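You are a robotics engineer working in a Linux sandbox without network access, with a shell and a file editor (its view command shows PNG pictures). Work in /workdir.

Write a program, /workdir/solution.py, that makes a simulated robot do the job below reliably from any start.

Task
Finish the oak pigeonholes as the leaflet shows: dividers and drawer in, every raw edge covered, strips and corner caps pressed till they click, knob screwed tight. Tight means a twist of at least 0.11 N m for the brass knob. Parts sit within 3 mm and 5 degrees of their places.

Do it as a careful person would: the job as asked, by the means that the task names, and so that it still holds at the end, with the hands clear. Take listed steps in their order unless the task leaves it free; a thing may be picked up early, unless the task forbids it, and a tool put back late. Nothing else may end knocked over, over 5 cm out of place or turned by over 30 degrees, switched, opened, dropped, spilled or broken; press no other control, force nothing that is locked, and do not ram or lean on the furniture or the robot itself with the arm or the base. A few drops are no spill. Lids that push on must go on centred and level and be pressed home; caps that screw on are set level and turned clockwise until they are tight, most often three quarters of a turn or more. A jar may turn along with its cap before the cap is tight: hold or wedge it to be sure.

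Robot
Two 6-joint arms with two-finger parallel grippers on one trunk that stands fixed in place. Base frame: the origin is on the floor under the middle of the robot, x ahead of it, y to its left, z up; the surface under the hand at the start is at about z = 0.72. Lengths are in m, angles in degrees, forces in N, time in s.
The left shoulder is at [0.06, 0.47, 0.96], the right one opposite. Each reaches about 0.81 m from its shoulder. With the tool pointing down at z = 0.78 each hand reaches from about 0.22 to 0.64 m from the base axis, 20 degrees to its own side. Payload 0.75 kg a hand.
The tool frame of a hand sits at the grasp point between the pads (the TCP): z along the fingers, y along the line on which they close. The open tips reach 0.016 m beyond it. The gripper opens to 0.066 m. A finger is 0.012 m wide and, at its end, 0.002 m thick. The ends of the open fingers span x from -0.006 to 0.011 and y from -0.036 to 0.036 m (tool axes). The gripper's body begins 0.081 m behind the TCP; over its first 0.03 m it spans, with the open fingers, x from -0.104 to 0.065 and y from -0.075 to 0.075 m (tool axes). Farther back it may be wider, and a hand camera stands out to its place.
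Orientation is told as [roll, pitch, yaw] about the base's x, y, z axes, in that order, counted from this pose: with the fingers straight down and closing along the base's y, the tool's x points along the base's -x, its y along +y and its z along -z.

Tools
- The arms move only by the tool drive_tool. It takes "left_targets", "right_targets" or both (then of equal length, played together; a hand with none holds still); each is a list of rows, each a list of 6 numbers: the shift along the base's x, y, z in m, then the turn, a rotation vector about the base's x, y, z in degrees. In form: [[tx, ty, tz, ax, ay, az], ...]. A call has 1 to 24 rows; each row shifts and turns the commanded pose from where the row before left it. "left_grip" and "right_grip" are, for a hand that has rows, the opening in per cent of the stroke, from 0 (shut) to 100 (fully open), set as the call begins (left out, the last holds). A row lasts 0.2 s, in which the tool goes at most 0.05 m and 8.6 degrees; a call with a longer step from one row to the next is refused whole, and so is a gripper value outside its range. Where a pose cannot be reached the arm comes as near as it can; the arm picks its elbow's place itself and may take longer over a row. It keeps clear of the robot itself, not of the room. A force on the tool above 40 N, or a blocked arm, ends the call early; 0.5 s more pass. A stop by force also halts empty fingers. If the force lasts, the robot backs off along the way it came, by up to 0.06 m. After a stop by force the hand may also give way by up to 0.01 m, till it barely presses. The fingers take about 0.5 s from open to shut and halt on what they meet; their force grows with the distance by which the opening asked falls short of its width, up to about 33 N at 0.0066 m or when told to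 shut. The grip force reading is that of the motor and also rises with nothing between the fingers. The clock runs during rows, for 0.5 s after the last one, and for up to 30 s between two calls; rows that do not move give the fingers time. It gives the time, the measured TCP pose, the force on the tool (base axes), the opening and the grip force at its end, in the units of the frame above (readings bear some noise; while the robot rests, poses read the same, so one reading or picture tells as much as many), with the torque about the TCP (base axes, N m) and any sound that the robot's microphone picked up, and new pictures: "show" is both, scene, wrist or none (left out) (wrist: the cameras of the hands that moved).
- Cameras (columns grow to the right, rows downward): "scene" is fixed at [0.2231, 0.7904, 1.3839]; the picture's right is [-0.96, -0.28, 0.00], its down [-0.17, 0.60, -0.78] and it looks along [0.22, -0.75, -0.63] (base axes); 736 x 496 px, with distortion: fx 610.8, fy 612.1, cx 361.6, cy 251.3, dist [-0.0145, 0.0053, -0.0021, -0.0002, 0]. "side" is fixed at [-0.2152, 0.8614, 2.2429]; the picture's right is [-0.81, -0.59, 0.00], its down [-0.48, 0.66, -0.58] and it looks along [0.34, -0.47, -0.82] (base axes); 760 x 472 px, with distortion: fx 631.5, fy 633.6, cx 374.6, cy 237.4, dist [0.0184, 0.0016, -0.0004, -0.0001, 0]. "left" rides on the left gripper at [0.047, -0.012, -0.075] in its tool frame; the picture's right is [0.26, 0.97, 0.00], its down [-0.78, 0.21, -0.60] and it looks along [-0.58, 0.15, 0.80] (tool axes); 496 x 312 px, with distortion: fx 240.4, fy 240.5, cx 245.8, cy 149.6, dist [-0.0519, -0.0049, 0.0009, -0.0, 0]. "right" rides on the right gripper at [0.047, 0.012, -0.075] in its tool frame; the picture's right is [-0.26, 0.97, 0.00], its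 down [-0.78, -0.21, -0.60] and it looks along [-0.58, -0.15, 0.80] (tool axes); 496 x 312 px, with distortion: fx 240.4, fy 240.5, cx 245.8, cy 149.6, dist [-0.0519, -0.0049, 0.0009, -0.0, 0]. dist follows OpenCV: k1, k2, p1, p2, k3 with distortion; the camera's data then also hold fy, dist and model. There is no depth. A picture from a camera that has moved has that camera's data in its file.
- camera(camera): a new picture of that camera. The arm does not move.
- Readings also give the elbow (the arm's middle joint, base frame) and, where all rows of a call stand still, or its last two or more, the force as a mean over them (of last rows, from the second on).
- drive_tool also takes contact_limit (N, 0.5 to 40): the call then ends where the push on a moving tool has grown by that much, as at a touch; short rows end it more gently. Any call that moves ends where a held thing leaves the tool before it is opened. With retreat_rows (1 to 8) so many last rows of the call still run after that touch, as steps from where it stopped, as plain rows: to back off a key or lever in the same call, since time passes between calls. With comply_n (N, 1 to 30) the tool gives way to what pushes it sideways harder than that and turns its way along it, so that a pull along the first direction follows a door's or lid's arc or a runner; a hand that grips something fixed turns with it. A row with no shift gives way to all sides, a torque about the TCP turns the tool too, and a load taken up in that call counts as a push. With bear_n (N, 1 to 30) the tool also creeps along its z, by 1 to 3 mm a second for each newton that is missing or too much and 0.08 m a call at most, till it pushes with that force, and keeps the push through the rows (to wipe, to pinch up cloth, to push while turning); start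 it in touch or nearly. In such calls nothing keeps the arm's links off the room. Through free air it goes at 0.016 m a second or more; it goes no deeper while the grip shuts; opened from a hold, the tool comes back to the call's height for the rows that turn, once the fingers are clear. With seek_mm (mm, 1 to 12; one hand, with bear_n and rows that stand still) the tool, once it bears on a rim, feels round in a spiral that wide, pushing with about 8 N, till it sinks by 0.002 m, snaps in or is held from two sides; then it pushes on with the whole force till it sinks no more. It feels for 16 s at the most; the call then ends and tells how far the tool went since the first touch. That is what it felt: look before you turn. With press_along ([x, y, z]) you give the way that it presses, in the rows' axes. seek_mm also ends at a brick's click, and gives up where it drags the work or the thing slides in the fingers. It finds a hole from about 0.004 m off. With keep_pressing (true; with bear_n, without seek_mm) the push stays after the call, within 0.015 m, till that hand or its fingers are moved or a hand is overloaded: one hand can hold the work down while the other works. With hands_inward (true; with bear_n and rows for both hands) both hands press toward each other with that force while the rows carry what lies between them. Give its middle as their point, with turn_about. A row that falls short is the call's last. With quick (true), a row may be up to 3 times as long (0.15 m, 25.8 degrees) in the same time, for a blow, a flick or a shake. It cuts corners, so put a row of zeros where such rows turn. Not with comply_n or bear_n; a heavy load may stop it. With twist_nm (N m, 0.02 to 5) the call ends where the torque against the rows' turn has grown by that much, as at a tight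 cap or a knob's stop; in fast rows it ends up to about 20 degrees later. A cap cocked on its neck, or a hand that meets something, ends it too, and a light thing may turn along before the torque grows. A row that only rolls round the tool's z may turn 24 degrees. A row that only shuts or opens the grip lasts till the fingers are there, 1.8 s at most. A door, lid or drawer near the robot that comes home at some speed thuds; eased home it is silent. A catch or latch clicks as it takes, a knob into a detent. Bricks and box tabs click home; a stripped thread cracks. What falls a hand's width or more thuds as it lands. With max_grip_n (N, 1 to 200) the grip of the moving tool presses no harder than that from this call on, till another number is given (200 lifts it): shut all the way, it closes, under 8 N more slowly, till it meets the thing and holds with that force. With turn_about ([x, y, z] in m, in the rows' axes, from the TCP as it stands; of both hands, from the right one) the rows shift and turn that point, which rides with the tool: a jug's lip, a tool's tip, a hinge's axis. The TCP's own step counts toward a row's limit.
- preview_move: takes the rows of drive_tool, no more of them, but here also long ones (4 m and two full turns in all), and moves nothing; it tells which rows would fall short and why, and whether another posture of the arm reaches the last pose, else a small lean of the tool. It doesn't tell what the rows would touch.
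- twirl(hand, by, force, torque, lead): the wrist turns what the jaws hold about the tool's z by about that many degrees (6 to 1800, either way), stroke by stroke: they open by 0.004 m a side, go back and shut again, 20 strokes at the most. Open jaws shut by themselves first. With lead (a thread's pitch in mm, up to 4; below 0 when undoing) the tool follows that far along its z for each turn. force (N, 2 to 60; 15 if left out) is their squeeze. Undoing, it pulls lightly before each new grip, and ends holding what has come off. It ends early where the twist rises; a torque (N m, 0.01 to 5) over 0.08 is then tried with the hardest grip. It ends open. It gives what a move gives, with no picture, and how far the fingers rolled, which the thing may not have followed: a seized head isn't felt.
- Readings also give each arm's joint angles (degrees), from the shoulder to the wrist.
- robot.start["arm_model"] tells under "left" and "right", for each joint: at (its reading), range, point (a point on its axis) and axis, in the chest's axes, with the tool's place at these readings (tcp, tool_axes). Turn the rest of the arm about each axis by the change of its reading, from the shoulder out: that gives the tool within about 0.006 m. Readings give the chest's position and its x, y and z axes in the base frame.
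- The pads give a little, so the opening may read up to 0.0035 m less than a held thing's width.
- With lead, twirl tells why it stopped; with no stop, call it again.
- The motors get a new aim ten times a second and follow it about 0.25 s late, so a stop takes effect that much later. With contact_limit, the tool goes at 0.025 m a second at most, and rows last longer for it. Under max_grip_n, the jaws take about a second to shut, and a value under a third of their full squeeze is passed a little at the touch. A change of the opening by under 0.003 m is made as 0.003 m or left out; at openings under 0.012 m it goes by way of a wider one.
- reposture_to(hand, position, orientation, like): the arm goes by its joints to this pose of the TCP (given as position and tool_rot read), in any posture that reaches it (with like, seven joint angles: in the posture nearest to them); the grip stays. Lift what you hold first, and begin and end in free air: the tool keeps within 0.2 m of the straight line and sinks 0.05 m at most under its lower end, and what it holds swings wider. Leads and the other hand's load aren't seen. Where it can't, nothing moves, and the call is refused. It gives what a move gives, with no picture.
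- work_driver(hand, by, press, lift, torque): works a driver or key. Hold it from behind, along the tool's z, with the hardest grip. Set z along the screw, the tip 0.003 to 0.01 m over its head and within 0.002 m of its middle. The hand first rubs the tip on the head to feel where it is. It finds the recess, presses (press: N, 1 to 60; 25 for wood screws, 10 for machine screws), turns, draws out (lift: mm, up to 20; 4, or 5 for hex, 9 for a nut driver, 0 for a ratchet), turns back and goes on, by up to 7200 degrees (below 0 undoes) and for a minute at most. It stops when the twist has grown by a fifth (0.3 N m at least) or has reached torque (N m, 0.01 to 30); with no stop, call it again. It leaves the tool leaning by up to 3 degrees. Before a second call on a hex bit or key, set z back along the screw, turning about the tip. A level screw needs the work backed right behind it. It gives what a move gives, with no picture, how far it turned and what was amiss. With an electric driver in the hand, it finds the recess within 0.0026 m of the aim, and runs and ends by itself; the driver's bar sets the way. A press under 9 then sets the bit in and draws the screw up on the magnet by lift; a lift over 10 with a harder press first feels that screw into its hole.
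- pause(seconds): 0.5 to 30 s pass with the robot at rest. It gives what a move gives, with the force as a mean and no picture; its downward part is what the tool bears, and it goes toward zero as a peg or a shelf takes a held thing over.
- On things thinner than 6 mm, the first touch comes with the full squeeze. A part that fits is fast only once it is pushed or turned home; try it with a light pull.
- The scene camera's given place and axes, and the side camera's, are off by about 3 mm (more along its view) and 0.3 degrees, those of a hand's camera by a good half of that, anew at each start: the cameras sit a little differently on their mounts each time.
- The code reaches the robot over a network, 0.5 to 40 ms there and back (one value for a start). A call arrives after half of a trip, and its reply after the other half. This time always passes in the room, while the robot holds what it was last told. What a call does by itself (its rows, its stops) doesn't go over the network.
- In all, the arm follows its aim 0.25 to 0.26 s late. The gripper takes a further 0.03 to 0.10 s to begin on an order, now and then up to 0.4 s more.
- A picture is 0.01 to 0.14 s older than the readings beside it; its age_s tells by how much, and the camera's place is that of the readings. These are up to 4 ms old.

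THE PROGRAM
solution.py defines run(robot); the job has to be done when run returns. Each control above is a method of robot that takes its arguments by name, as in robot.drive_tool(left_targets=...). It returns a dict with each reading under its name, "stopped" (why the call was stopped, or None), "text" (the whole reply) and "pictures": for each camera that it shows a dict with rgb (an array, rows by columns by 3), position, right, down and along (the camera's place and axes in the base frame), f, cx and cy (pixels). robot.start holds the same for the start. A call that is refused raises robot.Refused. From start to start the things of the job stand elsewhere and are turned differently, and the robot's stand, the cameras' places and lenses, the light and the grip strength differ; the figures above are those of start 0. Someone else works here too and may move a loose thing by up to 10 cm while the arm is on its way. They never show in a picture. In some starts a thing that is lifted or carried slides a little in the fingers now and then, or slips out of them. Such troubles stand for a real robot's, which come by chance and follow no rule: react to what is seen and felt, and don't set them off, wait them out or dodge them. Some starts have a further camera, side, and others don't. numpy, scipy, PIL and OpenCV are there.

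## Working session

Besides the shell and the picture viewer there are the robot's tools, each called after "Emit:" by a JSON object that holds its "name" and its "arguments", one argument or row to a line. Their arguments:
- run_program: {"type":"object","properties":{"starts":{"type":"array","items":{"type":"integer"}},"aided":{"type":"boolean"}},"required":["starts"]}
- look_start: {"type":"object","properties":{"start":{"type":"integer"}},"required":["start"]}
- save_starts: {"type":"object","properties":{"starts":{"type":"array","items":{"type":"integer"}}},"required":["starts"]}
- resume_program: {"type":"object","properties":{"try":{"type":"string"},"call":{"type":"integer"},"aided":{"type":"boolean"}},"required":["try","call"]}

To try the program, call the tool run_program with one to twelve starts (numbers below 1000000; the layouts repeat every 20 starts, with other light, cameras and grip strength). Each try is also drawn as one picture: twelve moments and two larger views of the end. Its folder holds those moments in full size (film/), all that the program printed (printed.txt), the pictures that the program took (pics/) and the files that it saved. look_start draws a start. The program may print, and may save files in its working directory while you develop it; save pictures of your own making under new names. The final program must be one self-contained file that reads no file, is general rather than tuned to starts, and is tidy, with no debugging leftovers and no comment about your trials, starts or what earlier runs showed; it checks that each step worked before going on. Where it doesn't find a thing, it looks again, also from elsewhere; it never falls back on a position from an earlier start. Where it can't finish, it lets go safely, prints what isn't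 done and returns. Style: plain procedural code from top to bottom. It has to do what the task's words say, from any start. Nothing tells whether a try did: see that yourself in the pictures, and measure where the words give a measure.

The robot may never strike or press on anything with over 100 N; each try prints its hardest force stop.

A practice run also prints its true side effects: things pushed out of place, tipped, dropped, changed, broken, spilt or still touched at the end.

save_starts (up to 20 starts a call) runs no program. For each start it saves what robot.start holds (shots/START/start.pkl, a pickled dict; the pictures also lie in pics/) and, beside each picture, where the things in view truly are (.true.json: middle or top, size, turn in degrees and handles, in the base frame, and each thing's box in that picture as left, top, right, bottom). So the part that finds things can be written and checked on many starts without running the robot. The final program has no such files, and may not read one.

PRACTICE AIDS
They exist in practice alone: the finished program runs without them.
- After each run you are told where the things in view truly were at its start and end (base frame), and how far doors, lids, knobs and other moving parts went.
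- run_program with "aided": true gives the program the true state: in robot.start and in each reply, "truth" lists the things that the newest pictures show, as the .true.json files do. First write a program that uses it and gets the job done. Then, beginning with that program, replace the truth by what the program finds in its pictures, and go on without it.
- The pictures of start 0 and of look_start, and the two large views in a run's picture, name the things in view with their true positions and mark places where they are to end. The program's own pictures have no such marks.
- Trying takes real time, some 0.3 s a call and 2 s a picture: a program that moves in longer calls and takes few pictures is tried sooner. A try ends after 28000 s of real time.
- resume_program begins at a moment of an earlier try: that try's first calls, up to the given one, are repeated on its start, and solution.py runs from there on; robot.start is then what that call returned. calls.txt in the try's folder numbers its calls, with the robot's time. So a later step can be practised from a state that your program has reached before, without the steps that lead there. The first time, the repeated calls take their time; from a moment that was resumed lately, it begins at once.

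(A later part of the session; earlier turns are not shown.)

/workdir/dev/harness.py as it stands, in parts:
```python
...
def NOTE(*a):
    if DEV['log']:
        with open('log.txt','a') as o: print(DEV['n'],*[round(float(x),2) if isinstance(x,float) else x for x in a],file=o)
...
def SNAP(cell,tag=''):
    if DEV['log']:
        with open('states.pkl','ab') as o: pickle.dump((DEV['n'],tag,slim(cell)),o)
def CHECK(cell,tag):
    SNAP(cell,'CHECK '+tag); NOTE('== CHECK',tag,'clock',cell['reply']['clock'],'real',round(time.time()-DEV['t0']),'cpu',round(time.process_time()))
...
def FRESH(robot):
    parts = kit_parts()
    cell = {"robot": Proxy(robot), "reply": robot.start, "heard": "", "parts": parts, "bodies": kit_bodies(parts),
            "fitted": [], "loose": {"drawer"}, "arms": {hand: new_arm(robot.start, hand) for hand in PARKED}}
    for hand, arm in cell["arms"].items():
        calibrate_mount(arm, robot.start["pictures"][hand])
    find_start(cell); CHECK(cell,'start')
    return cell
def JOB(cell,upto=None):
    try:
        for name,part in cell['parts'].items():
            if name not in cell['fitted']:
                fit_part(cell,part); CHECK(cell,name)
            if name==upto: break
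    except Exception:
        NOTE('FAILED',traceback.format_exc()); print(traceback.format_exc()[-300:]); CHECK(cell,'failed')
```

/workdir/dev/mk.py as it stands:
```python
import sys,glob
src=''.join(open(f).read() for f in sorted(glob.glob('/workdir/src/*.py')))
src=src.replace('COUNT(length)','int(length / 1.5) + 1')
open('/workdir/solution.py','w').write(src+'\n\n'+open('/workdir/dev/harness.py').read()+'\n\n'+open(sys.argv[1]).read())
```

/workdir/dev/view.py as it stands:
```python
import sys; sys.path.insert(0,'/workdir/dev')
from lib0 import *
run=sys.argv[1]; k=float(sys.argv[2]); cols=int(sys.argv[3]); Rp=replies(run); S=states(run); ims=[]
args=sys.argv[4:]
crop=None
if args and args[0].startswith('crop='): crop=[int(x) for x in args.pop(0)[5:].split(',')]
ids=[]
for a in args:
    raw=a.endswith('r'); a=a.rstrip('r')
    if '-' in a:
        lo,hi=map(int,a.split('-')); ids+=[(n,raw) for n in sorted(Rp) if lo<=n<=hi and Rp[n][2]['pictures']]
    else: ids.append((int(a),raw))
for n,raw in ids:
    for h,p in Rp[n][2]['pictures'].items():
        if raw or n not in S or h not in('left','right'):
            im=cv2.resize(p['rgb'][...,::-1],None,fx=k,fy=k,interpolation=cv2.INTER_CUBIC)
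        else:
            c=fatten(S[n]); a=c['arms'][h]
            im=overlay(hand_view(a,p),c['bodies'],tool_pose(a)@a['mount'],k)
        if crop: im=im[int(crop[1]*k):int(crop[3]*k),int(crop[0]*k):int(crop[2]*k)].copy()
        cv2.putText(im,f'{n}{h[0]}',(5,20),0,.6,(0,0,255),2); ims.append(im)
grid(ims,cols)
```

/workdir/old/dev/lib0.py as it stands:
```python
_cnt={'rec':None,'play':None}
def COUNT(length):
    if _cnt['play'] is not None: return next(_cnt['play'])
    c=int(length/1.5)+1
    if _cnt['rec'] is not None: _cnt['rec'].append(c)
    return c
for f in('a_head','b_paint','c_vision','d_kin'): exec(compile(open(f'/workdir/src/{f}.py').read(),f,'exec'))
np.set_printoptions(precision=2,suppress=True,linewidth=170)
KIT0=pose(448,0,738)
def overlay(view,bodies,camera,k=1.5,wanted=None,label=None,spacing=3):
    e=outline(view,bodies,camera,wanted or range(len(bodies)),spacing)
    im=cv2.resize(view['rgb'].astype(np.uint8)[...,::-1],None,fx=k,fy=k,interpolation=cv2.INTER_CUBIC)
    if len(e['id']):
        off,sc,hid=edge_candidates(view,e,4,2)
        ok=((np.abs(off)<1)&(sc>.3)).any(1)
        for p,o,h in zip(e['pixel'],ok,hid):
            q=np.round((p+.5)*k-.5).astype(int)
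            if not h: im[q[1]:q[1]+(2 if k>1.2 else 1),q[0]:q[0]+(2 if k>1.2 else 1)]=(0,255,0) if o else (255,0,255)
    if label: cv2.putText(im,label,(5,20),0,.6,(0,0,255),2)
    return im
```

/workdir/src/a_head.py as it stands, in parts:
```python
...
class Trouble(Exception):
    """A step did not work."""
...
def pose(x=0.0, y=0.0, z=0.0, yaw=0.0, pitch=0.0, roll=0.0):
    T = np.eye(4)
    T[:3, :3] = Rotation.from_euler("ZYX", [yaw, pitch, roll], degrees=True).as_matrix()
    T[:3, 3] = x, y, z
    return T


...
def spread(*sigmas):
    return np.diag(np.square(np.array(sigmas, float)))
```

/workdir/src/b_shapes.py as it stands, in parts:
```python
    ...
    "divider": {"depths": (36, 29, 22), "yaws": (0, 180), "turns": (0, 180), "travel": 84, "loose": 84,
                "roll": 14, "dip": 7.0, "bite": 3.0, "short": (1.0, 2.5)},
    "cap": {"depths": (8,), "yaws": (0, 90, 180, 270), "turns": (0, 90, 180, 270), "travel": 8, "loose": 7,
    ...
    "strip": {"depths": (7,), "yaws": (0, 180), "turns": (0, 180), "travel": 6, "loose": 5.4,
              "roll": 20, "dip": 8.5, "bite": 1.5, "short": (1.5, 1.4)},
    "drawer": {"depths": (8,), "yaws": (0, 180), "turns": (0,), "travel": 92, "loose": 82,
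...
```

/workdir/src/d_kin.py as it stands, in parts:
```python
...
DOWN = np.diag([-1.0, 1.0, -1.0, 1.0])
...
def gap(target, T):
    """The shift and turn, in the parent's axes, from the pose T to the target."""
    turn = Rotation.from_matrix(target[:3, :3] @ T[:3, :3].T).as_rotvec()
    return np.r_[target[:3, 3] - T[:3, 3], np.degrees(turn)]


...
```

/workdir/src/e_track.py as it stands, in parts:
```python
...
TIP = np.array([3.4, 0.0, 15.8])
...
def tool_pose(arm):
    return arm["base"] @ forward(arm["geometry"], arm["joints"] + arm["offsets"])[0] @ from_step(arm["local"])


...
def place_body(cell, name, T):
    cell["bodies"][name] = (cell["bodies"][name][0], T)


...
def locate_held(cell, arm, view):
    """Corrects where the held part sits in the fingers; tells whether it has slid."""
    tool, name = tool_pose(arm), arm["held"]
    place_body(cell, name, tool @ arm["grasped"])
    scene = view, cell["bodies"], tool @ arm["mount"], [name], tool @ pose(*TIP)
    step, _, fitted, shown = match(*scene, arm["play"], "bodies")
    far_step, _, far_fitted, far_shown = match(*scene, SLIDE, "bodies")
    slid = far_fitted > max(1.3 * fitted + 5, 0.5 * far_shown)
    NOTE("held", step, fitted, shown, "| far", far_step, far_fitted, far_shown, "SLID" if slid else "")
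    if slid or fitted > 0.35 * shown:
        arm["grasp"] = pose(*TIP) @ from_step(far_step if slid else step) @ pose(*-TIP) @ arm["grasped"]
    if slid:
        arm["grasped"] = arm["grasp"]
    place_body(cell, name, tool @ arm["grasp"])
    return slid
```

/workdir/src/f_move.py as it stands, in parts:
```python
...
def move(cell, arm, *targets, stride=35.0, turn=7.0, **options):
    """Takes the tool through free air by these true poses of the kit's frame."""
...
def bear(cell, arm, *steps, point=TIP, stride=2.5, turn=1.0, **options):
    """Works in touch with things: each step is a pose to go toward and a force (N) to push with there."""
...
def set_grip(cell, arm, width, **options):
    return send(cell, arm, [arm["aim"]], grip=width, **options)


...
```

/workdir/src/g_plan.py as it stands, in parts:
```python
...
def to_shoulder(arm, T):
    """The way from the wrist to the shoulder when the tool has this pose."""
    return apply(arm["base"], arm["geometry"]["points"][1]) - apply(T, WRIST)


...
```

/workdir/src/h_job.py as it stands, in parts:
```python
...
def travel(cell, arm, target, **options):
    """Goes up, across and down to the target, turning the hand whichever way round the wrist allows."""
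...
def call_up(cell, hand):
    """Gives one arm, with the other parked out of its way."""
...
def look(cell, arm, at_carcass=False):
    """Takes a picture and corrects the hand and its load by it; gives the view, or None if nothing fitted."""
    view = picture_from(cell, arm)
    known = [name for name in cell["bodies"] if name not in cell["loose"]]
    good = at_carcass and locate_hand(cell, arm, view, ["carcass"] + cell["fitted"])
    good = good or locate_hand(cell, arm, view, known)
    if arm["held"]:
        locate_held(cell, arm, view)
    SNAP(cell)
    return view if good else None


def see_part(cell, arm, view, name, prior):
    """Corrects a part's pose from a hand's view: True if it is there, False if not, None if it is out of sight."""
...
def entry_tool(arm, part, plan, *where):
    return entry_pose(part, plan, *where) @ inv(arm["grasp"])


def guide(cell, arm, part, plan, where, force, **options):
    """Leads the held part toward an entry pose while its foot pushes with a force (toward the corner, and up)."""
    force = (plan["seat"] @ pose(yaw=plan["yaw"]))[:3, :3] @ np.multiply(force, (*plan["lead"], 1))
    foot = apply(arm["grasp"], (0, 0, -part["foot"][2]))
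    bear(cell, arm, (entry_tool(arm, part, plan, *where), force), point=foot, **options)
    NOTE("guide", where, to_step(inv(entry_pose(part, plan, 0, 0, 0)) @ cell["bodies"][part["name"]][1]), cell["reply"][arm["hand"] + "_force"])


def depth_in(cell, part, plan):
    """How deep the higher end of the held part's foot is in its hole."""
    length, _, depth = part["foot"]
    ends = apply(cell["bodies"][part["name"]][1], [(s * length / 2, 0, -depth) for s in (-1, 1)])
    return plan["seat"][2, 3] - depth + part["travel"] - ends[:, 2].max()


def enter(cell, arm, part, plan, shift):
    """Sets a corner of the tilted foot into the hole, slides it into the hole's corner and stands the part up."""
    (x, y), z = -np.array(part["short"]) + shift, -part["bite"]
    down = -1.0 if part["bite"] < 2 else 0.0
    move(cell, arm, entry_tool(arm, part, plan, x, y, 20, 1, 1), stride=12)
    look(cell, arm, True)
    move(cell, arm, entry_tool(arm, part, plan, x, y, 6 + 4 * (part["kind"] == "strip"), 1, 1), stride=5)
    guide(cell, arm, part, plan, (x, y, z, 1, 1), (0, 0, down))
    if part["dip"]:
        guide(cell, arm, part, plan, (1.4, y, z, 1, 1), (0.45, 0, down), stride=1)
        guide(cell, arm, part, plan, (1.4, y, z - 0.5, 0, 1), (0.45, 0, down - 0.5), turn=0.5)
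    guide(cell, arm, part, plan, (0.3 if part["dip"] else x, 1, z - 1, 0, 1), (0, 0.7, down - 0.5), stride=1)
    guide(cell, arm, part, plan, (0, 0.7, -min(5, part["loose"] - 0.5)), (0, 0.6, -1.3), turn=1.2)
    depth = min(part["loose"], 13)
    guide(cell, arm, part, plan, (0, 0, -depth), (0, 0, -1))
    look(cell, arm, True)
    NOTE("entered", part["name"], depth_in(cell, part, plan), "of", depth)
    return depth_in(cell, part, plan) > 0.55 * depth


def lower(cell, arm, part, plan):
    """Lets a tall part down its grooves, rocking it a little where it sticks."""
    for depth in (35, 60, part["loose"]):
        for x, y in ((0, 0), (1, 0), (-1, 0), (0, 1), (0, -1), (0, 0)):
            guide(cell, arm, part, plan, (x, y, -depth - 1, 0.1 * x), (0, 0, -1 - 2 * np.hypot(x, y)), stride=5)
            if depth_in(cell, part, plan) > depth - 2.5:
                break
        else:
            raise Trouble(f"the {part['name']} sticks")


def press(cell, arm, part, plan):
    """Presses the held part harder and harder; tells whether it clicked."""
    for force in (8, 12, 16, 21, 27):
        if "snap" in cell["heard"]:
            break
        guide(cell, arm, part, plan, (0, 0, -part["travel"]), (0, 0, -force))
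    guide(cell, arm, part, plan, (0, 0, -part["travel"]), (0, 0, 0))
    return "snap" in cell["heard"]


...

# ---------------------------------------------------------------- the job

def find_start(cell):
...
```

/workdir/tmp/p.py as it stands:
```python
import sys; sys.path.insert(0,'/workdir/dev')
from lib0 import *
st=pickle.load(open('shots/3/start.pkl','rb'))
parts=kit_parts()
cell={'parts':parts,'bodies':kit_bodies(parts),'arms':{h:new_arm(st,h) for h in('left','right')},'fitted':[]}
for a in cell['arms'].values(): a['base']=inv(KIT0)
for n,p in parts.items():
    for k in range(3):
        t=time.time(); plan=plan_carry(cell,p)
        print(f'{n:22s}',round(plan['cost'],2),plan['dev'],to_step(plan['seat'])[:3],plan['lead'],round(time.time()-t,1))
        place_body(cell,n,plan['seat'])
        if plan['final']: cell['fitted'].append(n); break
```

View /workdir/runs/017_start1/film.png

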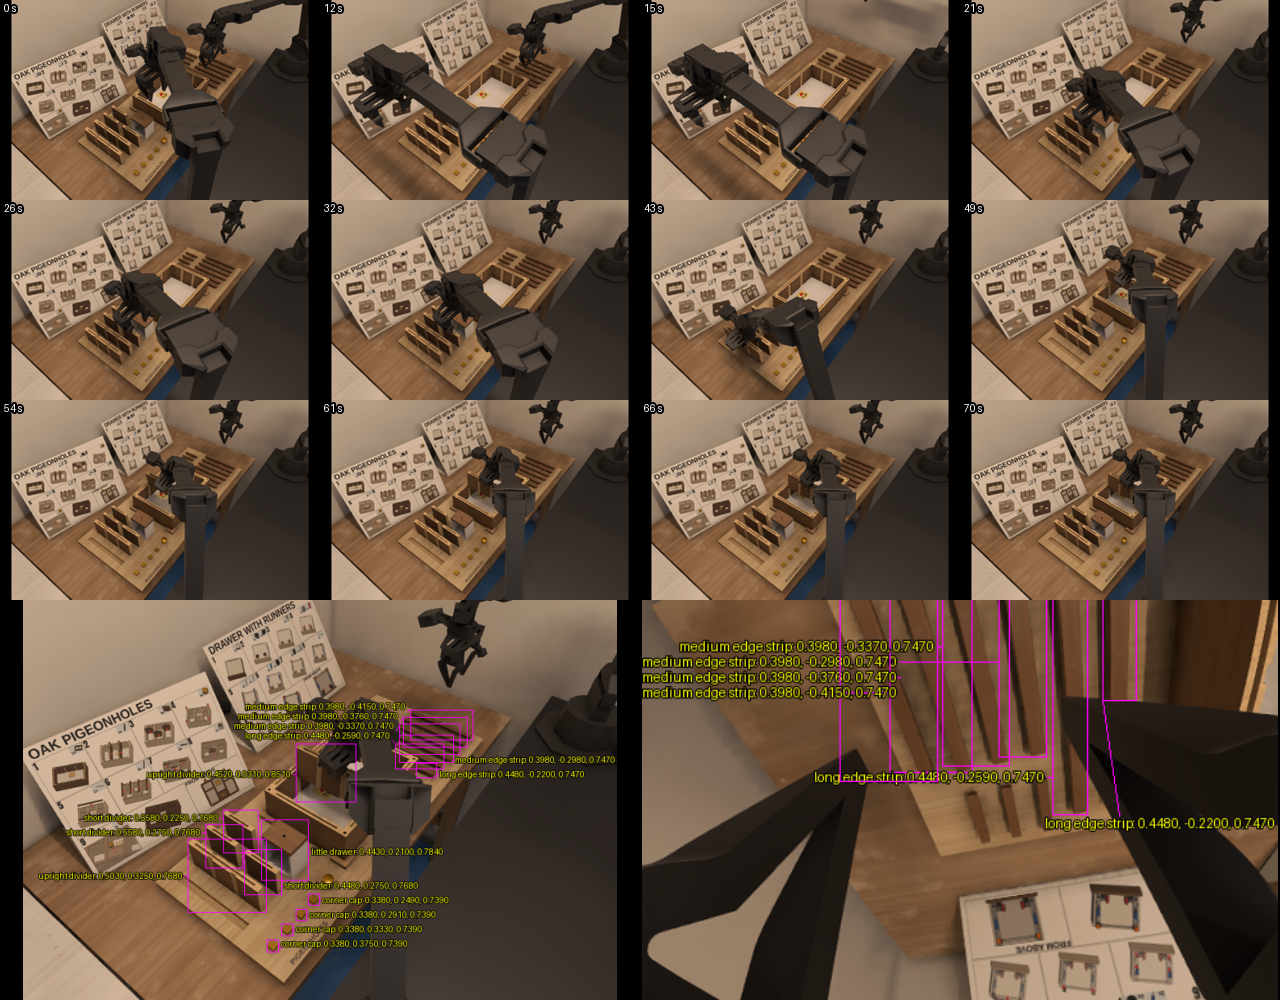

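```bash
cd /workdir && awk '$1>=102 && $1<=148' runs/017_start6/log.txt | grep -v " move " | cut -c1-170; python3 dev/view.py 017_start6 1.5 2 107 115 140 148
```

```text
102 grip middle divider 11.0 [ 0.31 -0.83  1.5  -0.34 -0.62  0.04]
105 hand left [-0.31 -0.29  0.04 -0.07 -0.05  0.21] 440 463 
105 held [ 0.06 -0.11  0.4  -0.66 -0.59  0.94] 52 122 | far [ 1.41  0.08  5.67  0.22 -0.44  0.07] 94 118 SLID
107 hand left [-0.17 -0.14 -0.16 -0.07  0.09  0.02] 443 450 
107 held [ 0.13  0.03 -0.12 -0.09  0.11  0.01] 97 119 | far [ 0.21 -0.01 -0.22 -0.05  0.17 -0.02] 97 118 
109 guide (-1.0, -2.5, -3.0, 1, 1) [ -7.31 -16.36  -0.67  14.17  -4.96   0.68] [1.4, -0.1, 1.9]
110 guide (1.4, -2.5, -3.0, 1, 1) [-10.24 -15.7    0.36  14.45  -4.69   0.56] [4.5, -6.1, -0.7]
111 guide (1.4, -2.5, -3.5, 0, 1) [ -4.76 -15.32  -2.67  14.14   0.05   0.34] [-4.0, 5.6, 1.7]
112 guide (0.3, 1, -4.0, 0, 1) [ -0.09 -23.33  -2.7   14.04  -0.09   0.02] [4.4, -5.1, 0.0]
113 guide (0, 0.7, -5) [ 0.18 -2.78 -1.82 -0.03 -0.16 -0.11] [-6.5, 6.3, 3.1]
114 guide (0, 0, -13) [ 3.16 -1.97 -5.01  0.26 -0.76 -0.12] [-1.8, 0.3, 7.4]
115 hand left [-0.05  0.2  -0.06  0.07 -0.03  0.09] 547 565 
115 held [-0.48 -0.05  0.03  0.46  3.82 -0.37] 85 125 | far [ 0.28 -0.   -0.23  0.38  5.8  -0.55] 104 123 
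115 entered middle divider 2.94 of 13
116 guide (0, 0, 15) [-0.68  1.26 16.94  0.33  0.14  0.22] [7.5, -8.3, -0.3]
118 hand left [-0.19 -0.57  0.25 -0.1  -0.01  0.05] 460 462 
118 held [-0.48 -0.15  0.04  0.75  2.11 -0.42] 52 117 | far [ 0.39  0.04 -0.39  0.28  6.86 -0.47] 82 114 SLID
120 guide (-2.2, -3.1, -3.0, 1, 1) [ -5.16 -17.77   0.61  13.93  -4.67   0.62] [-0.6, -1.1, 1.5]
121 guide (1.4, -3.1, -3.0, 1, 1) [ -9.56 -16.58   0.53  14.01  -4.59   0.46] [4.4, -5.5, -1.9]
122 guide (1.4, -3.1, -3.5, 0, 1) [ -3.83 -15.28  -3.06  14.1    0.09   0.05] [-3.5, 4.0, 1.9]
123 guide (0.3, 1, -4.0, 0, 1) [  0.   -22.9   -3.37  14.13   0.26  -0.17] [6.1, -5.3, -0.3]
124 guide (0, 0.7, -5) [ 0.62 -3.56 -2.02  0.11  0.04 -0.3 ] [-6.6, 8.1, 4.3]
125 guide (0, 0, -13) [ 3.47 -2.25 -4.79  0.04 -0.67  0.23] [-4.1, 2.0, 7.7]
126 hand left [-0.14 -0.11 -0.12  0.07  0.06  0.06] 524 535 
126 held [ 0.05  0.05  0.17 -0.2   3.53  0.08] 68 116 | far [ 0.27 -0.03 -0.32  0.02  5.72 -0.02] 84 103 
126 entered middle divider 3.06 of 13
127 guide (0, 0, 15) [ 0.2   0.45 15.13  0.    0.26 -0.1 ] [5.7, -6.5, -1.2]
129 hand left [-0.04 -0.45 -0.19 -0.13 -0.04  0.  ] 486 496 
129 held [-0.27  0.17 -0.04 -0.55  2.95  0.34] 64 117 | far [ 0.21  0.04 -0.21 -0.1   5.71  0.13] 77 103 
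131 guide (-0.19999999999999996, -1.7, -3.0, 1, 1) [ -6.67 -19.04  -0.98  14.    -4.58   0.38] [0.1, 0.9, 2.1]
132 guide (1.4, -1.7, -3.0, 1, 1) [-10.23 -16.9   -0.65  14.01  -4.45   0.57] [4.4, -5.3, -2.4]
133 guide (1.4, -1.7, -3.5, 0, 1) [ -3.68 -15.54  -4.57  14.     0.37   0.42] [-3.7, 6.0, 1.4]
134 guide (0.3, 1, -4.0, 0, 1) [ -2.17 -17.04  -5.27  14.35   0.31   0.31] [1.3, 2.1, 2.8]
135 guide (0, 0.7, -5) [ 1.09 -2.22 -4.24  0.2   0.08 -0.24] [-4.9, 5.8, 2.9]
136 guide (0, 0, -13) [ 2.99 -1.42 -6.72  0.13 -0.42 -0.  ] [-3.4, 1.1, 6.2]
137 hand left [-0.12 -0.09  0.08  0.06  0.03  0.09] 522 537 
137 held [ 0.1   0.04  0.05 -1.1   0.39  0.75] 42 121 | far [ 0.6  -0.02 -0.75 -0.25 11.11  0.29] 76 93 SLID
137 entered middle divider 0.57 of 13
138 guide (0, 0, 15) [-0.71  1.22 14.38 -0.16  0.26  0.21] [5.1, -4.9, -1.3]
140 hand left [ 0.33 -0.28 -0.22 -0.12 -0.13 -0.01] 516 524 
140 held [-0.05  0.06  0.02 -0.07  0.53  0.19] 70 86 | far [-0.07  0.07  0.04 -0.08  0.62  0.21] 71 86 
142 guide (-2.5, -1.7, -3.0, 1, 1) [ -4.5  -19.35  -1.34  13.93  -4.66   0.5 ] [0.9, -1.2, 2.0]
143 guide (1.4, -1.7, -3.0, 1, 1) [ -7.09 -19.53  -1.34  14.07  -5.     0.33] [4.9, -7.1, -2.8]
144 guide (1.4, -1.7, -3.5, 0, 1) [ -0.88 -19.77  -4.14  14.08  -0.42  -0.26] [-3.6, 3.1, 1.6]
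145 guide (0.3, 1, -4.0, 0, 1) [ -0.18 -20.55  -6.21  14.22  -0.1    0.16] [2.9, -0.6, 2.5]
146 guide (0, 0.7, -5) [-0.19 -1.47 -8.36  0.19  0.13 -0.07] [-3.2, 2.4, -0.3]
147 guide (0, 0, -13) [ -0.08  -1.19 -16.16   0.03  -0.07  -0.12] [0.5, -1.7, 1.7]
148 hand left [-0.24  0.16 -0.03  0.12  0.11  0.13] 450 510 
148 held [ 0.01  0.02  0.03 -0.16  0.44  0.54] 68 89 | far [ 0.01  0.02  0.03 -0.16  0.51  0.55] 67 87 
148 entered middle divider 16.38 of 13
```

View /workdir/tmp/m.png

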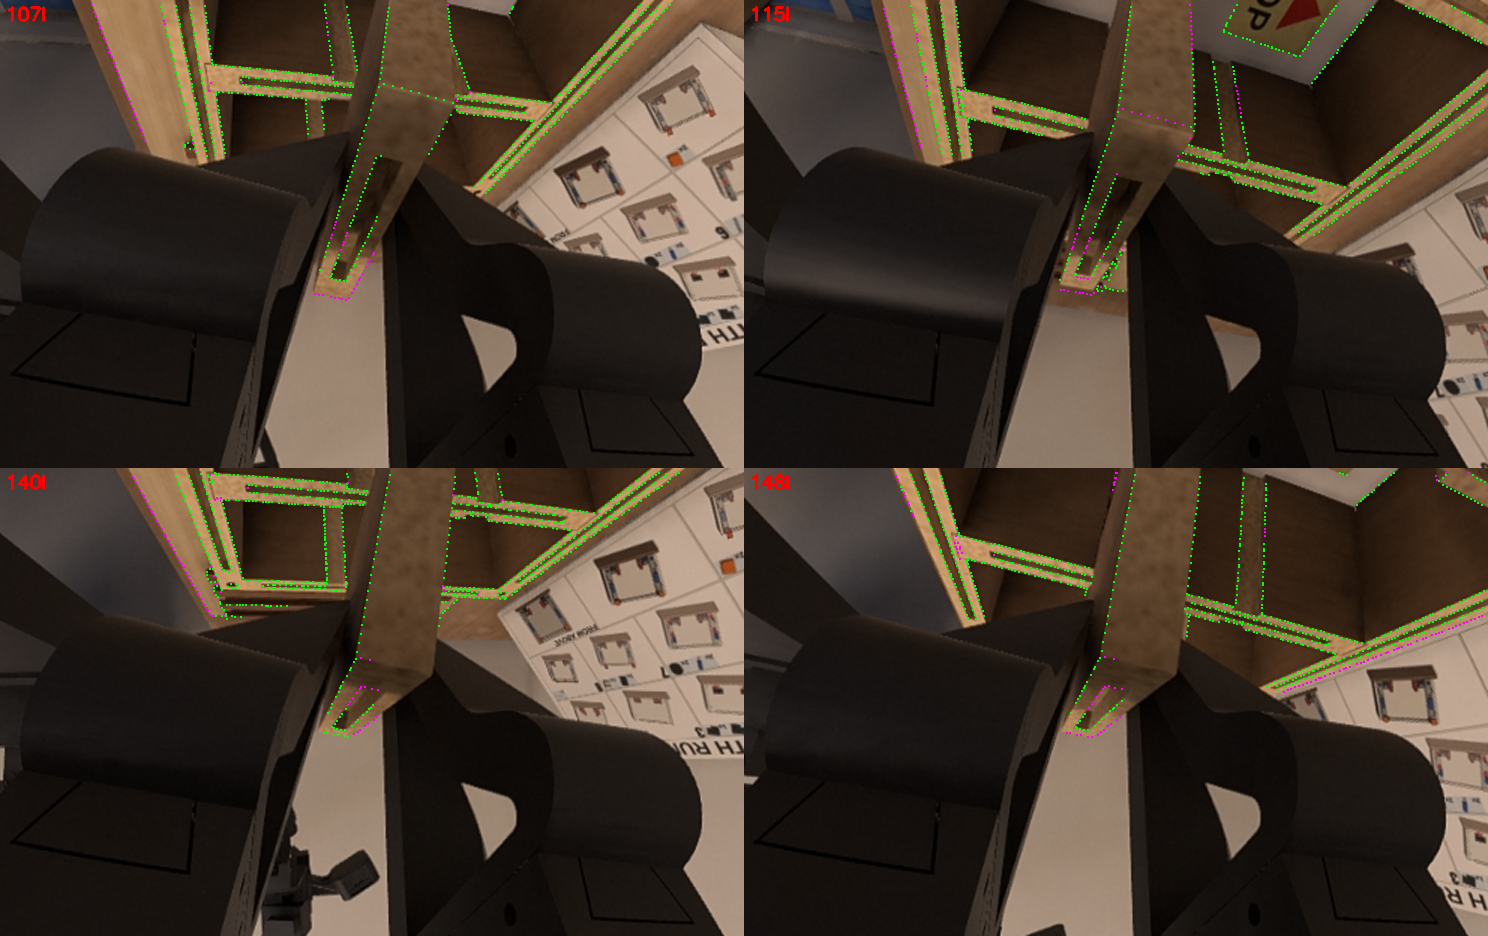

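```bash
cd /workdir && awk '$1>=248' runs/017_start6/log.txt | cut -c1-170; grep -E " see " runs/017_start6/log.txt | awk '$1<248' | grep -v "0 0$" | cut -c1-120 | tr -s ' ' | paste - - 
```

```text
248 hand left [-0.47  0.09  0.22  0.05  0.12  0.13] 401 469 
248 see left divider [-0.28  0.18 -1.1  -0.25  0.02 -0.05] 101 113
248 == CHECK left divider clock 422.1 real 953 cpu 40
248 PLAN far right cap ('left', 8, 0, 0, 0, 270, [297, 462]) False
249 move left [-1.91  0.14  0.53 -0.14 -0.51  0.14]
250 hand left [ 0.05 -0.57 -0.92  0.02  0.07 -0.11] 98 113 
250 see far right cap [ 0.    0.   -0.01  0.   -0.01  0.01] 26 29
250 see drawer [0. 0. 0. 0. 0. 0.] 0 0
251 move left [-0.27 -0.55  0.99 -0.13 -0.19  0.01]
252 hand left [ 0.29 -0.21 -1.07 -0.07 -0.   -0.02] 123 157 
252 see far right cap [-0.01  0.13 -0.11  0.    0.03 -0.05] 35 36
252 see drawer [0. 0. 0. 0. 0. 0.] 0 0
253 move left [ 0.56 -0.29 -0.72 -0.1   0.05 -0.16]
254 hand left [-0.07 -0.57 -0.09 -0.09  0.07 -0.02] 118 140 
255 move left [ 0.41  1.33 -0.22  0.26 -0.01  0.19]
256 grip far right cap 14.5 [ 0.31  1.13 -0.03  0.16 -0.01  0.29]
257 move left [-0.62 -0.09  0.33 -0.14  0.08  0.34]
258 move left [-0.79 -0.12 -2.38  0.12  0.08 -0.22]
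259 hand left [ 0.61 -0.45  1.43 -0.12  0.12  0.14] 548 580 
259 held [-0.   -0.01  0.14  0.14  0.6  -0.19] 23 30 | far [-0.37  0.04  1.28  0.16  2.31 -0.27] 24 30 
260 move left [ 0.39 -1.18  1.13  0.16 -0.13  0.04]
261 hand left [-0.09 -0.37  0.28  0.04  0.01 -0.01] 557 589 
261 held [-0.01 -0.03  0.14  0.02  0.42 -0.12] 21 29 | far [-0.53  0.04  1.69  0.08  2.4  -0.18] 23 30 
262 move left [ 0.01 -0.05 -0.11  0.03 -0.2  -0.11]
263 guide (0.0, -1.4, -1.5, 1, 1) [-0.61 -5.18 -1.95 19.78  0.1  -0.14] [0.7, -0.9, 1.3]
264 guide (0.0, 1, -2.5, 0, 1) [-0.93 -6.22 -3.44 19.78  0.15  0.25] [3.1, -2.3, 4.4]
265 guide (0, 0.7, -5) [ 1.02 -2.37 -2.61 -0.15  0.01 -0.14] [-4.4, 5.3, 5.3]
266 guide (0, 0, -7) [ 1.93 -1.38 -2.81 -0.15 -0.09 -0.04] [-5.1, 5.9, 8.0]
267 hand left [0.04 0.21 0.52 0.07 0.07 0.01] 488 499 
267 held [ 0.65  0.02  0.24  0.09 -0.14 -0.05] 9 23 | far [-0.7   0.    2.69  0.11  0.13 -0.23] 12 23 
267 entered far right cap 7.63 of 7
269 move left [ 0.39 -0.28  1.26  0.02  0.29 -0.04]
270 hand left [ 0.1  -0.21  0.2  -0.12 -0.08  0.02] 747 815 
270 see far right cap [-0.56 -0.25 -2.48 -0.02  0.06  0.12] 16 41
270 == CHECK staged far right cap clock 458.8 real 1031 cpu 44
270 PLAN far right cap ('right', 8, 180, 35, 0, 180, [563, 494]) True
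271 move left [ 0.21 -0.2   0.92  0.27  0.15  0.17]
272 move right [-2.84 -0.43 -0.94 -0.02  0.37 -0.09]
273 hand right [-0.13  1.01  0.87  0.16 -0.06  0.08] 294 361 
273 see far right cap [ 0.1   1.   -0.43 -0.09 -0.04  0.07] 33 43
273 see drawer [-0.33 -0.14 -0.12  0.11  0.11 -0.09] 101 108
274 move right [ 1.3   0.05 -1.68 -0.1   0.13 -0.06]
275 hand right [ 0.03  0.03 -0.09 -0.02 -0.03 -0.05] 335 413 
275 see far right cap [-0.16  0.57 -0.16 -0.08  0.    1.95] 36 38
275 see drawer [ 0.07 -0.12 -0.01  0.03  0.02  0.05] 65 72
276 move right [ 0.13 -1.27 -1.81 -0.45  0.2  -0.32]
277 hand right [ 0.26  0.07 -0.1  -0.02 -0.03 -0.02] 381 455 
278 move right [ 1.13 -0.14  0.16  0.16 -0.23 -0.12]
279 grip far right cap 14.5 [ 0.42  0.47  0.66  0.17 -0.23 -0.12]
280 move right [0.26 0.6  1.09 0.32 0.02 0.19]
281 move right [-0.43 -0.17  2.18 -0.24  0.13 -0.23]
282 hand right [ 0.19  0.18 -0.03  0.    0.03  0.01] 39 39 
282 held [-0.89 -0.15 -0.32 -0.44  1.31  0.22] 22 26 | far [-0.48 -0.07 -1.08 -0.23  2.79  0.27] 24 26 
283 move right [ 1.84  0.73  1.25  0.07 -0.06  0.29]
284 hand right [ 0.47  0.21 -0.57 -0.01 -0.01  0.03] 120 134 
284 held [-0.94 -0.15 -0.31 -0.36  1.36  0.12] 25 26 | far [-0.66 -0.1  -0.79 -0.17  2.73  0.1 ] 26 26 
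285 move right [-0.75  1.02  0.26 -0.04 -0.14  0.18]
286 guide (0.0, -1.4, -1.5, 1, 1) [ -0.28   4.63  -1.81 -20.14   0.14   0.14] [1.0, 1.4, 1.6]
287 guide (0.0, 1, -2.5, 0, 1) [ -0.69   6.36  -2.34 -19.87   0.17   0.18] [2.5, 4.3, 2.7]
288 guide (0, 0.7, -5) [-0.39  0.62 -4.27 -0.15  0.24 -0.2 ] [-1.6, -1.8, 1.1]
289 guide (0, 0, -7) [-0.68  0.46 -6.29  0.01  0.23 -0.31] [-1.3, -3.4, 1.5]
290 hand right [ 0.28  0.43 -0.27 -0.02 -0.04 -0.06] 264 332 
290 held [-0.87 -0.04 -0.31 -0.22  1.16  0.15] 20 27 | far [-0.39  0.04 -1.18 -0.15  3.    0.31] 20 26 
290 entered far right cap 5.71 of 7
291 *** drive_tool ['heard: snap']
291 guide (0, 0, -8) [-0.39  0.26 -7.93 -0.24  0.14 -0.24] [7.2, 5.4, 10.4]
292 guide (0, 0, -8) [-0.49  0.14 -8.14 -0.15  0.23 -0.  ] [4.2, 4.7, 4.9]
294 move right [ 0.16 -1.96  0.13 -0.02 -0.16 -0.52]
295 hand right [ 0.18  0.49  0.35 -0.05  0.02  0.02] 197 220 
295 see far right cap [ 0.32  0.24  0.07 -0.07  0.02  0.11] 35 40
295 == CHECK far right cap clock 499.4 real 1125 cpu 47
12 see left upright [ 0.09 0.02 -0.09 -0.01 0. -0. ] 136 144	14 see left upright [ 0.01 0.04 -0.14 -0.01 -0.06 -0.03] 168 195
42 see left upright [-0.09 0.39 -1.04 -0.07 -0.23 -0.1 ] 172 179	44 see right upright [ 0.05 0.01 -0.09 -0.01 -0.03 -0. ] 198 199
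46 see right upright [-0.05 0.02 -0.11 -0.01 -0.03 -0. ] 220 232	60 see right upright [ 1.29 -0.67 -0.67 -0.17 0.03 0.06] 206 214
63 see right upright [-0.07 -0.41 0.08 0.23 0.02 0.19] 187 200	63 see drawer [ 0.39 0.36 0.04 0. 0.01 -0.02] 22 22
65 see right upright [-0.08 -0.16 0.07 0.21 0.04 0.02] 212 229	65 see drawer [-0. 0.53 0.05 0.01 0.02 -0.26] 23 23
93 see right upright [ 0.03 -1.08 -1.14 0.02 -0.23 0.01] 189 221	96 see middle divider [ 0.05 0.02 -0.08 -0. -0. -0.01] 89 93
98 see middle divider [ 0.09 0.05 -0.14 -0.02 -0.04 0.05] 108 126	155 see middle divider [-0.89 0.04 -1.33 -0.02 -0.01 0.12] 92 93
157 see right divider [ 0.1 -0. 0.01 -0. -0.03 0.03] 96 98	159 see right divider [ 0.09 0.03 -0.11 -0.02 -0.06 0.01] 138 138
173 see right divider [ 1.26 0.64 -1.84 -0.31 0.08 0.04] 128 140	176 see right divider [-0.26 -0.69 -0.05 0.13 0.03 0.32] 120 126
176 see drawer [-0.3 -0.15 -0.02 0. 0.01 -0.14] 14 14	178 see right divider [ 0.24 0.1 -0.32 0.09 0.04 0.03] 133 140
178 see drawer [-0.1 -0.41 -0.04 0. -0. -0.44] 16 16	202 see right divider [ 1.08 -0.28 -1.47 0.18 0.05 -0.36] 111 135
206 see left divider [ 0.1 -0.01 -0.07 0.01 0.02 0.04] 89 103	206 see drawer [-2.54 1.5 -0.01 -0.02 -0.04 -2.15] 13 232
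211 see left divider [ 0.04 0.01 -0.07 -0. -0. 0.06] 90 105	211 see drawer [ 0.69 0.45 -0.13 -0. -0.12 -0.25] 81 81
213 see left divider [ 0.05 0.01 -0.07 -0.01 -0.04 -0.01] 106 129	213 see drawer [ 0.13 -0.07 0.1 0.01 0.07 0.05] 68 69
```

```bash
cd /workdir && python3 - <<'E'
def sub(f,a,b,n=1):
    s=open(f).read(); assert a in s,(f,a); open(f,'w').write(s.replace(a,b))
sub('src/b_shapes.py','"roll": 14, "dip": 7.0, "bite": 3.0, "short": (1.0, 2.5)','"roll": 20, "dip": 7.0, "bite": 2.5, "short": (2.5, 3.0)')
sub('src/b_shapes.py','"bite": 1.5, "short": (1.5, 1.4)','"bite": 1.5, "short": (2.2, 1.5)')
sub('src/e_track.py','slid = far_fitted > max(1.3 * fitted + 5, 0.5 * far_shown)','slid = far_fitted > max(1.06 * fitted + 5, 0.5 * far_shown)')
s=open('src/h_job.py').read()
a=s.index('def enter('); b=s.index('def press(')
s=s[:a]+'''def enter(cell, arm, part, plan, shift):
    """Sets a corner of the tilted foot into the hole, slides it into the hole's corner and stands the part up."""
    (x, y), z = shift - np.array(part["short"]), -part["bite"]
    down, depth = (-1.0 if part["bite"] < 2 else 0.0), min(5, part["loose"] - 0.5)
    move(cell, arm, entry_tool(arm, part, plan, x, y, 20, 1, 1), stride=12)
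    look(cell, arm, True)
    move(cell, arm, entry_tool(arm, part, plan, x, y, 6 + 4 * (part["kind"] == "strip"), 1, 1), stride=5)
    guide(cell, arm, part, plan, (x, y, z, 1, 1), (0, 0, down))
    if part["dip"]:
        guide(cell, arm, part, plan, (1.2, y, z, 1, 1), (0.4, 0, down), stride=1)
        guide(cell, arm, part, plan, (1.2, y, z - 0.5, 0, 1), (0.4, 0, down - 0.5), turn=0.7)
        x = 0.8
    guide(cell, arm, part, plan, (x, 0.8, z - 1, 0, 1), (0, 0.6, down - 0.5), stride=1)
    guide(cell, arm, part, plan, (0, 0.2, -depth), (0, 0, -1.3), turn=1.5)
    NOTE("level", part["name"], depth_in(cell, part, plan), "of", depth)
    if depth_in(cell, part, plan) < (0.4 if part["loose"] < 20 else 0.7) * depth:
        return False
    depth = min(part["loose"], 12)
    lower(cell, arm, part, plan, depth, 3)
    look(cell, arm, True)
    NOTE("entered", part["name"], depth_in(cell, part, plan), "of", depth)
    return depth_in(cell, part, plan) > 0.6 * depth


def lower(cell, arm, part, plan, goal, tries):
    """Lets the part down to a depth, in short steps while it can still wedge, easing it sideways where it sticks."""
    eases = [(0.5, 0.5), (1.5, 1.5), (-1, -1), (1.5, -1.5), (-1.5, 1.5), (2.5, 2.5), (-2, -2), (0, 0)]
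    stuck = 0
    while stuck < tries and depth_in(cell, part, plan) < goal - 1.5:
        depth = depth_in(cell, part, plan)
        aim = min(depth + (7 if depth < 28 or stuck else 30), goal + 0.5)
        ease = np.array(eases[stuck % len(eases)]) * (1.0 if part["loose"] > 20 else 0.5)
        guide(cell, arm, part, plan, (*ease, -aim), (0, 0, -1 - 0.5 * stuck), stride=5)
        stuck = stuck + 1 if depth_in(cell, part, plan) < depth + 0.4 * (aim - depth) else 0
    return stuck < tries


'''+s[b:]
s=s.replace('''                lower(cell, arm, part, plan)
                guide(''','''                if not lower(cell, arm, part, plan, part["loose"], 12) and depth_in(cell, part, plan) < part["loose"] - 5:
                    raise Trouble(f"the {part['name']} sticks")
                guide(''')
s=s.replace('''        SNAP(cell)
        if plan["final"]:
''','''        SNAP(cell)
        if plan["final"]:
            place_body(cell, name, plan["seat"])
''')
s=s.replace('''NOTE("guide", where,''','''NOTE("guide", np.array(where, float),''')
s=s.replace('''# ---------------------------------------------------------------- the job
''','''def tighten_knob(cell):
    """Turns the knob clockwise, stroke by stroke, until its twist rises."""
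    knob = cell["parts"]["knob"]

    def tool(yaw, height=0.0):
        return pose(*knob["home"][:3, 3] + (0, 0, height - 8.5), yaw) @ DOWN @ pose(z=-TIP[2])

    arm = call_up(cell, min(cell["arms"], key=lambda hand: np.linalg.norm(to_shoulder(cell["arms"][hand], tool(0)))))
    ahead = np.degrees(np.arctan2(*-to_shoulder(arm, tool(0))[1::-1]))
    travel(cell, arm, tool(ahead, 35), grip=42)
    look(cell, arm, True)
    move(cell, arm, tool(ahead), stride=8)
    stops = 0
    for stroke in range(14):
        look(cell, arm, True)
        move(cell, arm, tool(ahead + 70), tool(ahead + 140), turn=8)
        set_grip(cell, arm, 0, max_grip_n=12)
        NOTE("knob gripped", arm["width"], gap(tool_pose(arm), tool(ahead + 140)), cell["reply"][arm["hand"] + "_grasp_force"], cell["reply"][arm["hand"] + "_ft_torque"])
        for yaw in (ahead, ahead - 140):
            reply = bear(cell, arm, (tool(yaw), (0, 0, -2.5)), turn=7, twist_nm=0.16)
            NOTE("knob turned", arm["width"], gap(tool_pose(arm), tool(yaw)), reply[arm["hand"] + "_force"], reply[arm["hand"] + "_ft_torque"], reply["stopped"])
            if reply["stopped"]:
                stops += 1
                break
        set_grip(cell, arm, 42, max_grip_n=200)
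        yaw = np.degrees(np.arctan2(*-tool_pose(arm)[1::-1, 0]))
        move(cell, arm, tool(yaw), tool(ahead), turn=8)
        if stops == 2:
            break
    move(cell, arm, tool(ahead, 35), stride=12)
    view = look(cell, arm, True)
    see_part(cell, arm, view, "knob", spread(0.6, 0.6, 3, 0.5, 0.5, 0.5))
    call_up(cell, "left")
    call_up(cell, "right")


# ---------------------------------------------------------------- the job
''')
open('src/h_job.py','w').write(s)
sub('dev/harness.py','''            if name==upto: break
''','''            if name==upto: return
        tighten_knob(cell); CHECK(cell,'tight')
''')
E
cat > tmp/j1.py <<'E'
def run(robot):
    JOB(FRESH(robot))
E
python3 dev/mk.py tmp/j1.py; python3 tmp/p.py | cut -c1-110 | head -8
```

```text
left upright           0.63 ('left', 36, 0, 20, 0, 0, [385, 557]) [ 0.  47.5 90. ] [-1  1] 0.4
right upright          3.42 ('left', 36, 0, 5, 0, 180, [452, 543]) [-152.    0.   84.] [-1 -1] 0.6
right upright          0.33 ('right', 36, 180, 10, 0, 180, [487, 558]) [  0.  -47.5  90. ] [-1 -1] 0.2
middle divider         0.74 ('left', 36, 0, 20, 0, 180, [470, 563]) [-32.   0.  90.] [-1 -1] 0.2
right divider          3.44 ('left', 36, 0, 5, 0, 180, [542, 543]) [-152.    0.   84.] [-1 -1] 0.5
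right divider          0.32 ('right', 36, 180, 10, 0, 180, [487, 551]) [ 32.   -94.95  90.  ] [-1  1] 0.2
left divider           3.36 ('left', 22, 0, 5, -5, 180, [418, 582]) [32.   94.95 90.  ] [-1 -1] 3.0
far right cap          4.74 ('left', 8, 0, 0, 0, 270, [297, 462]) [-102.    142.45  100.  ] [-1 -1] 0.3
```

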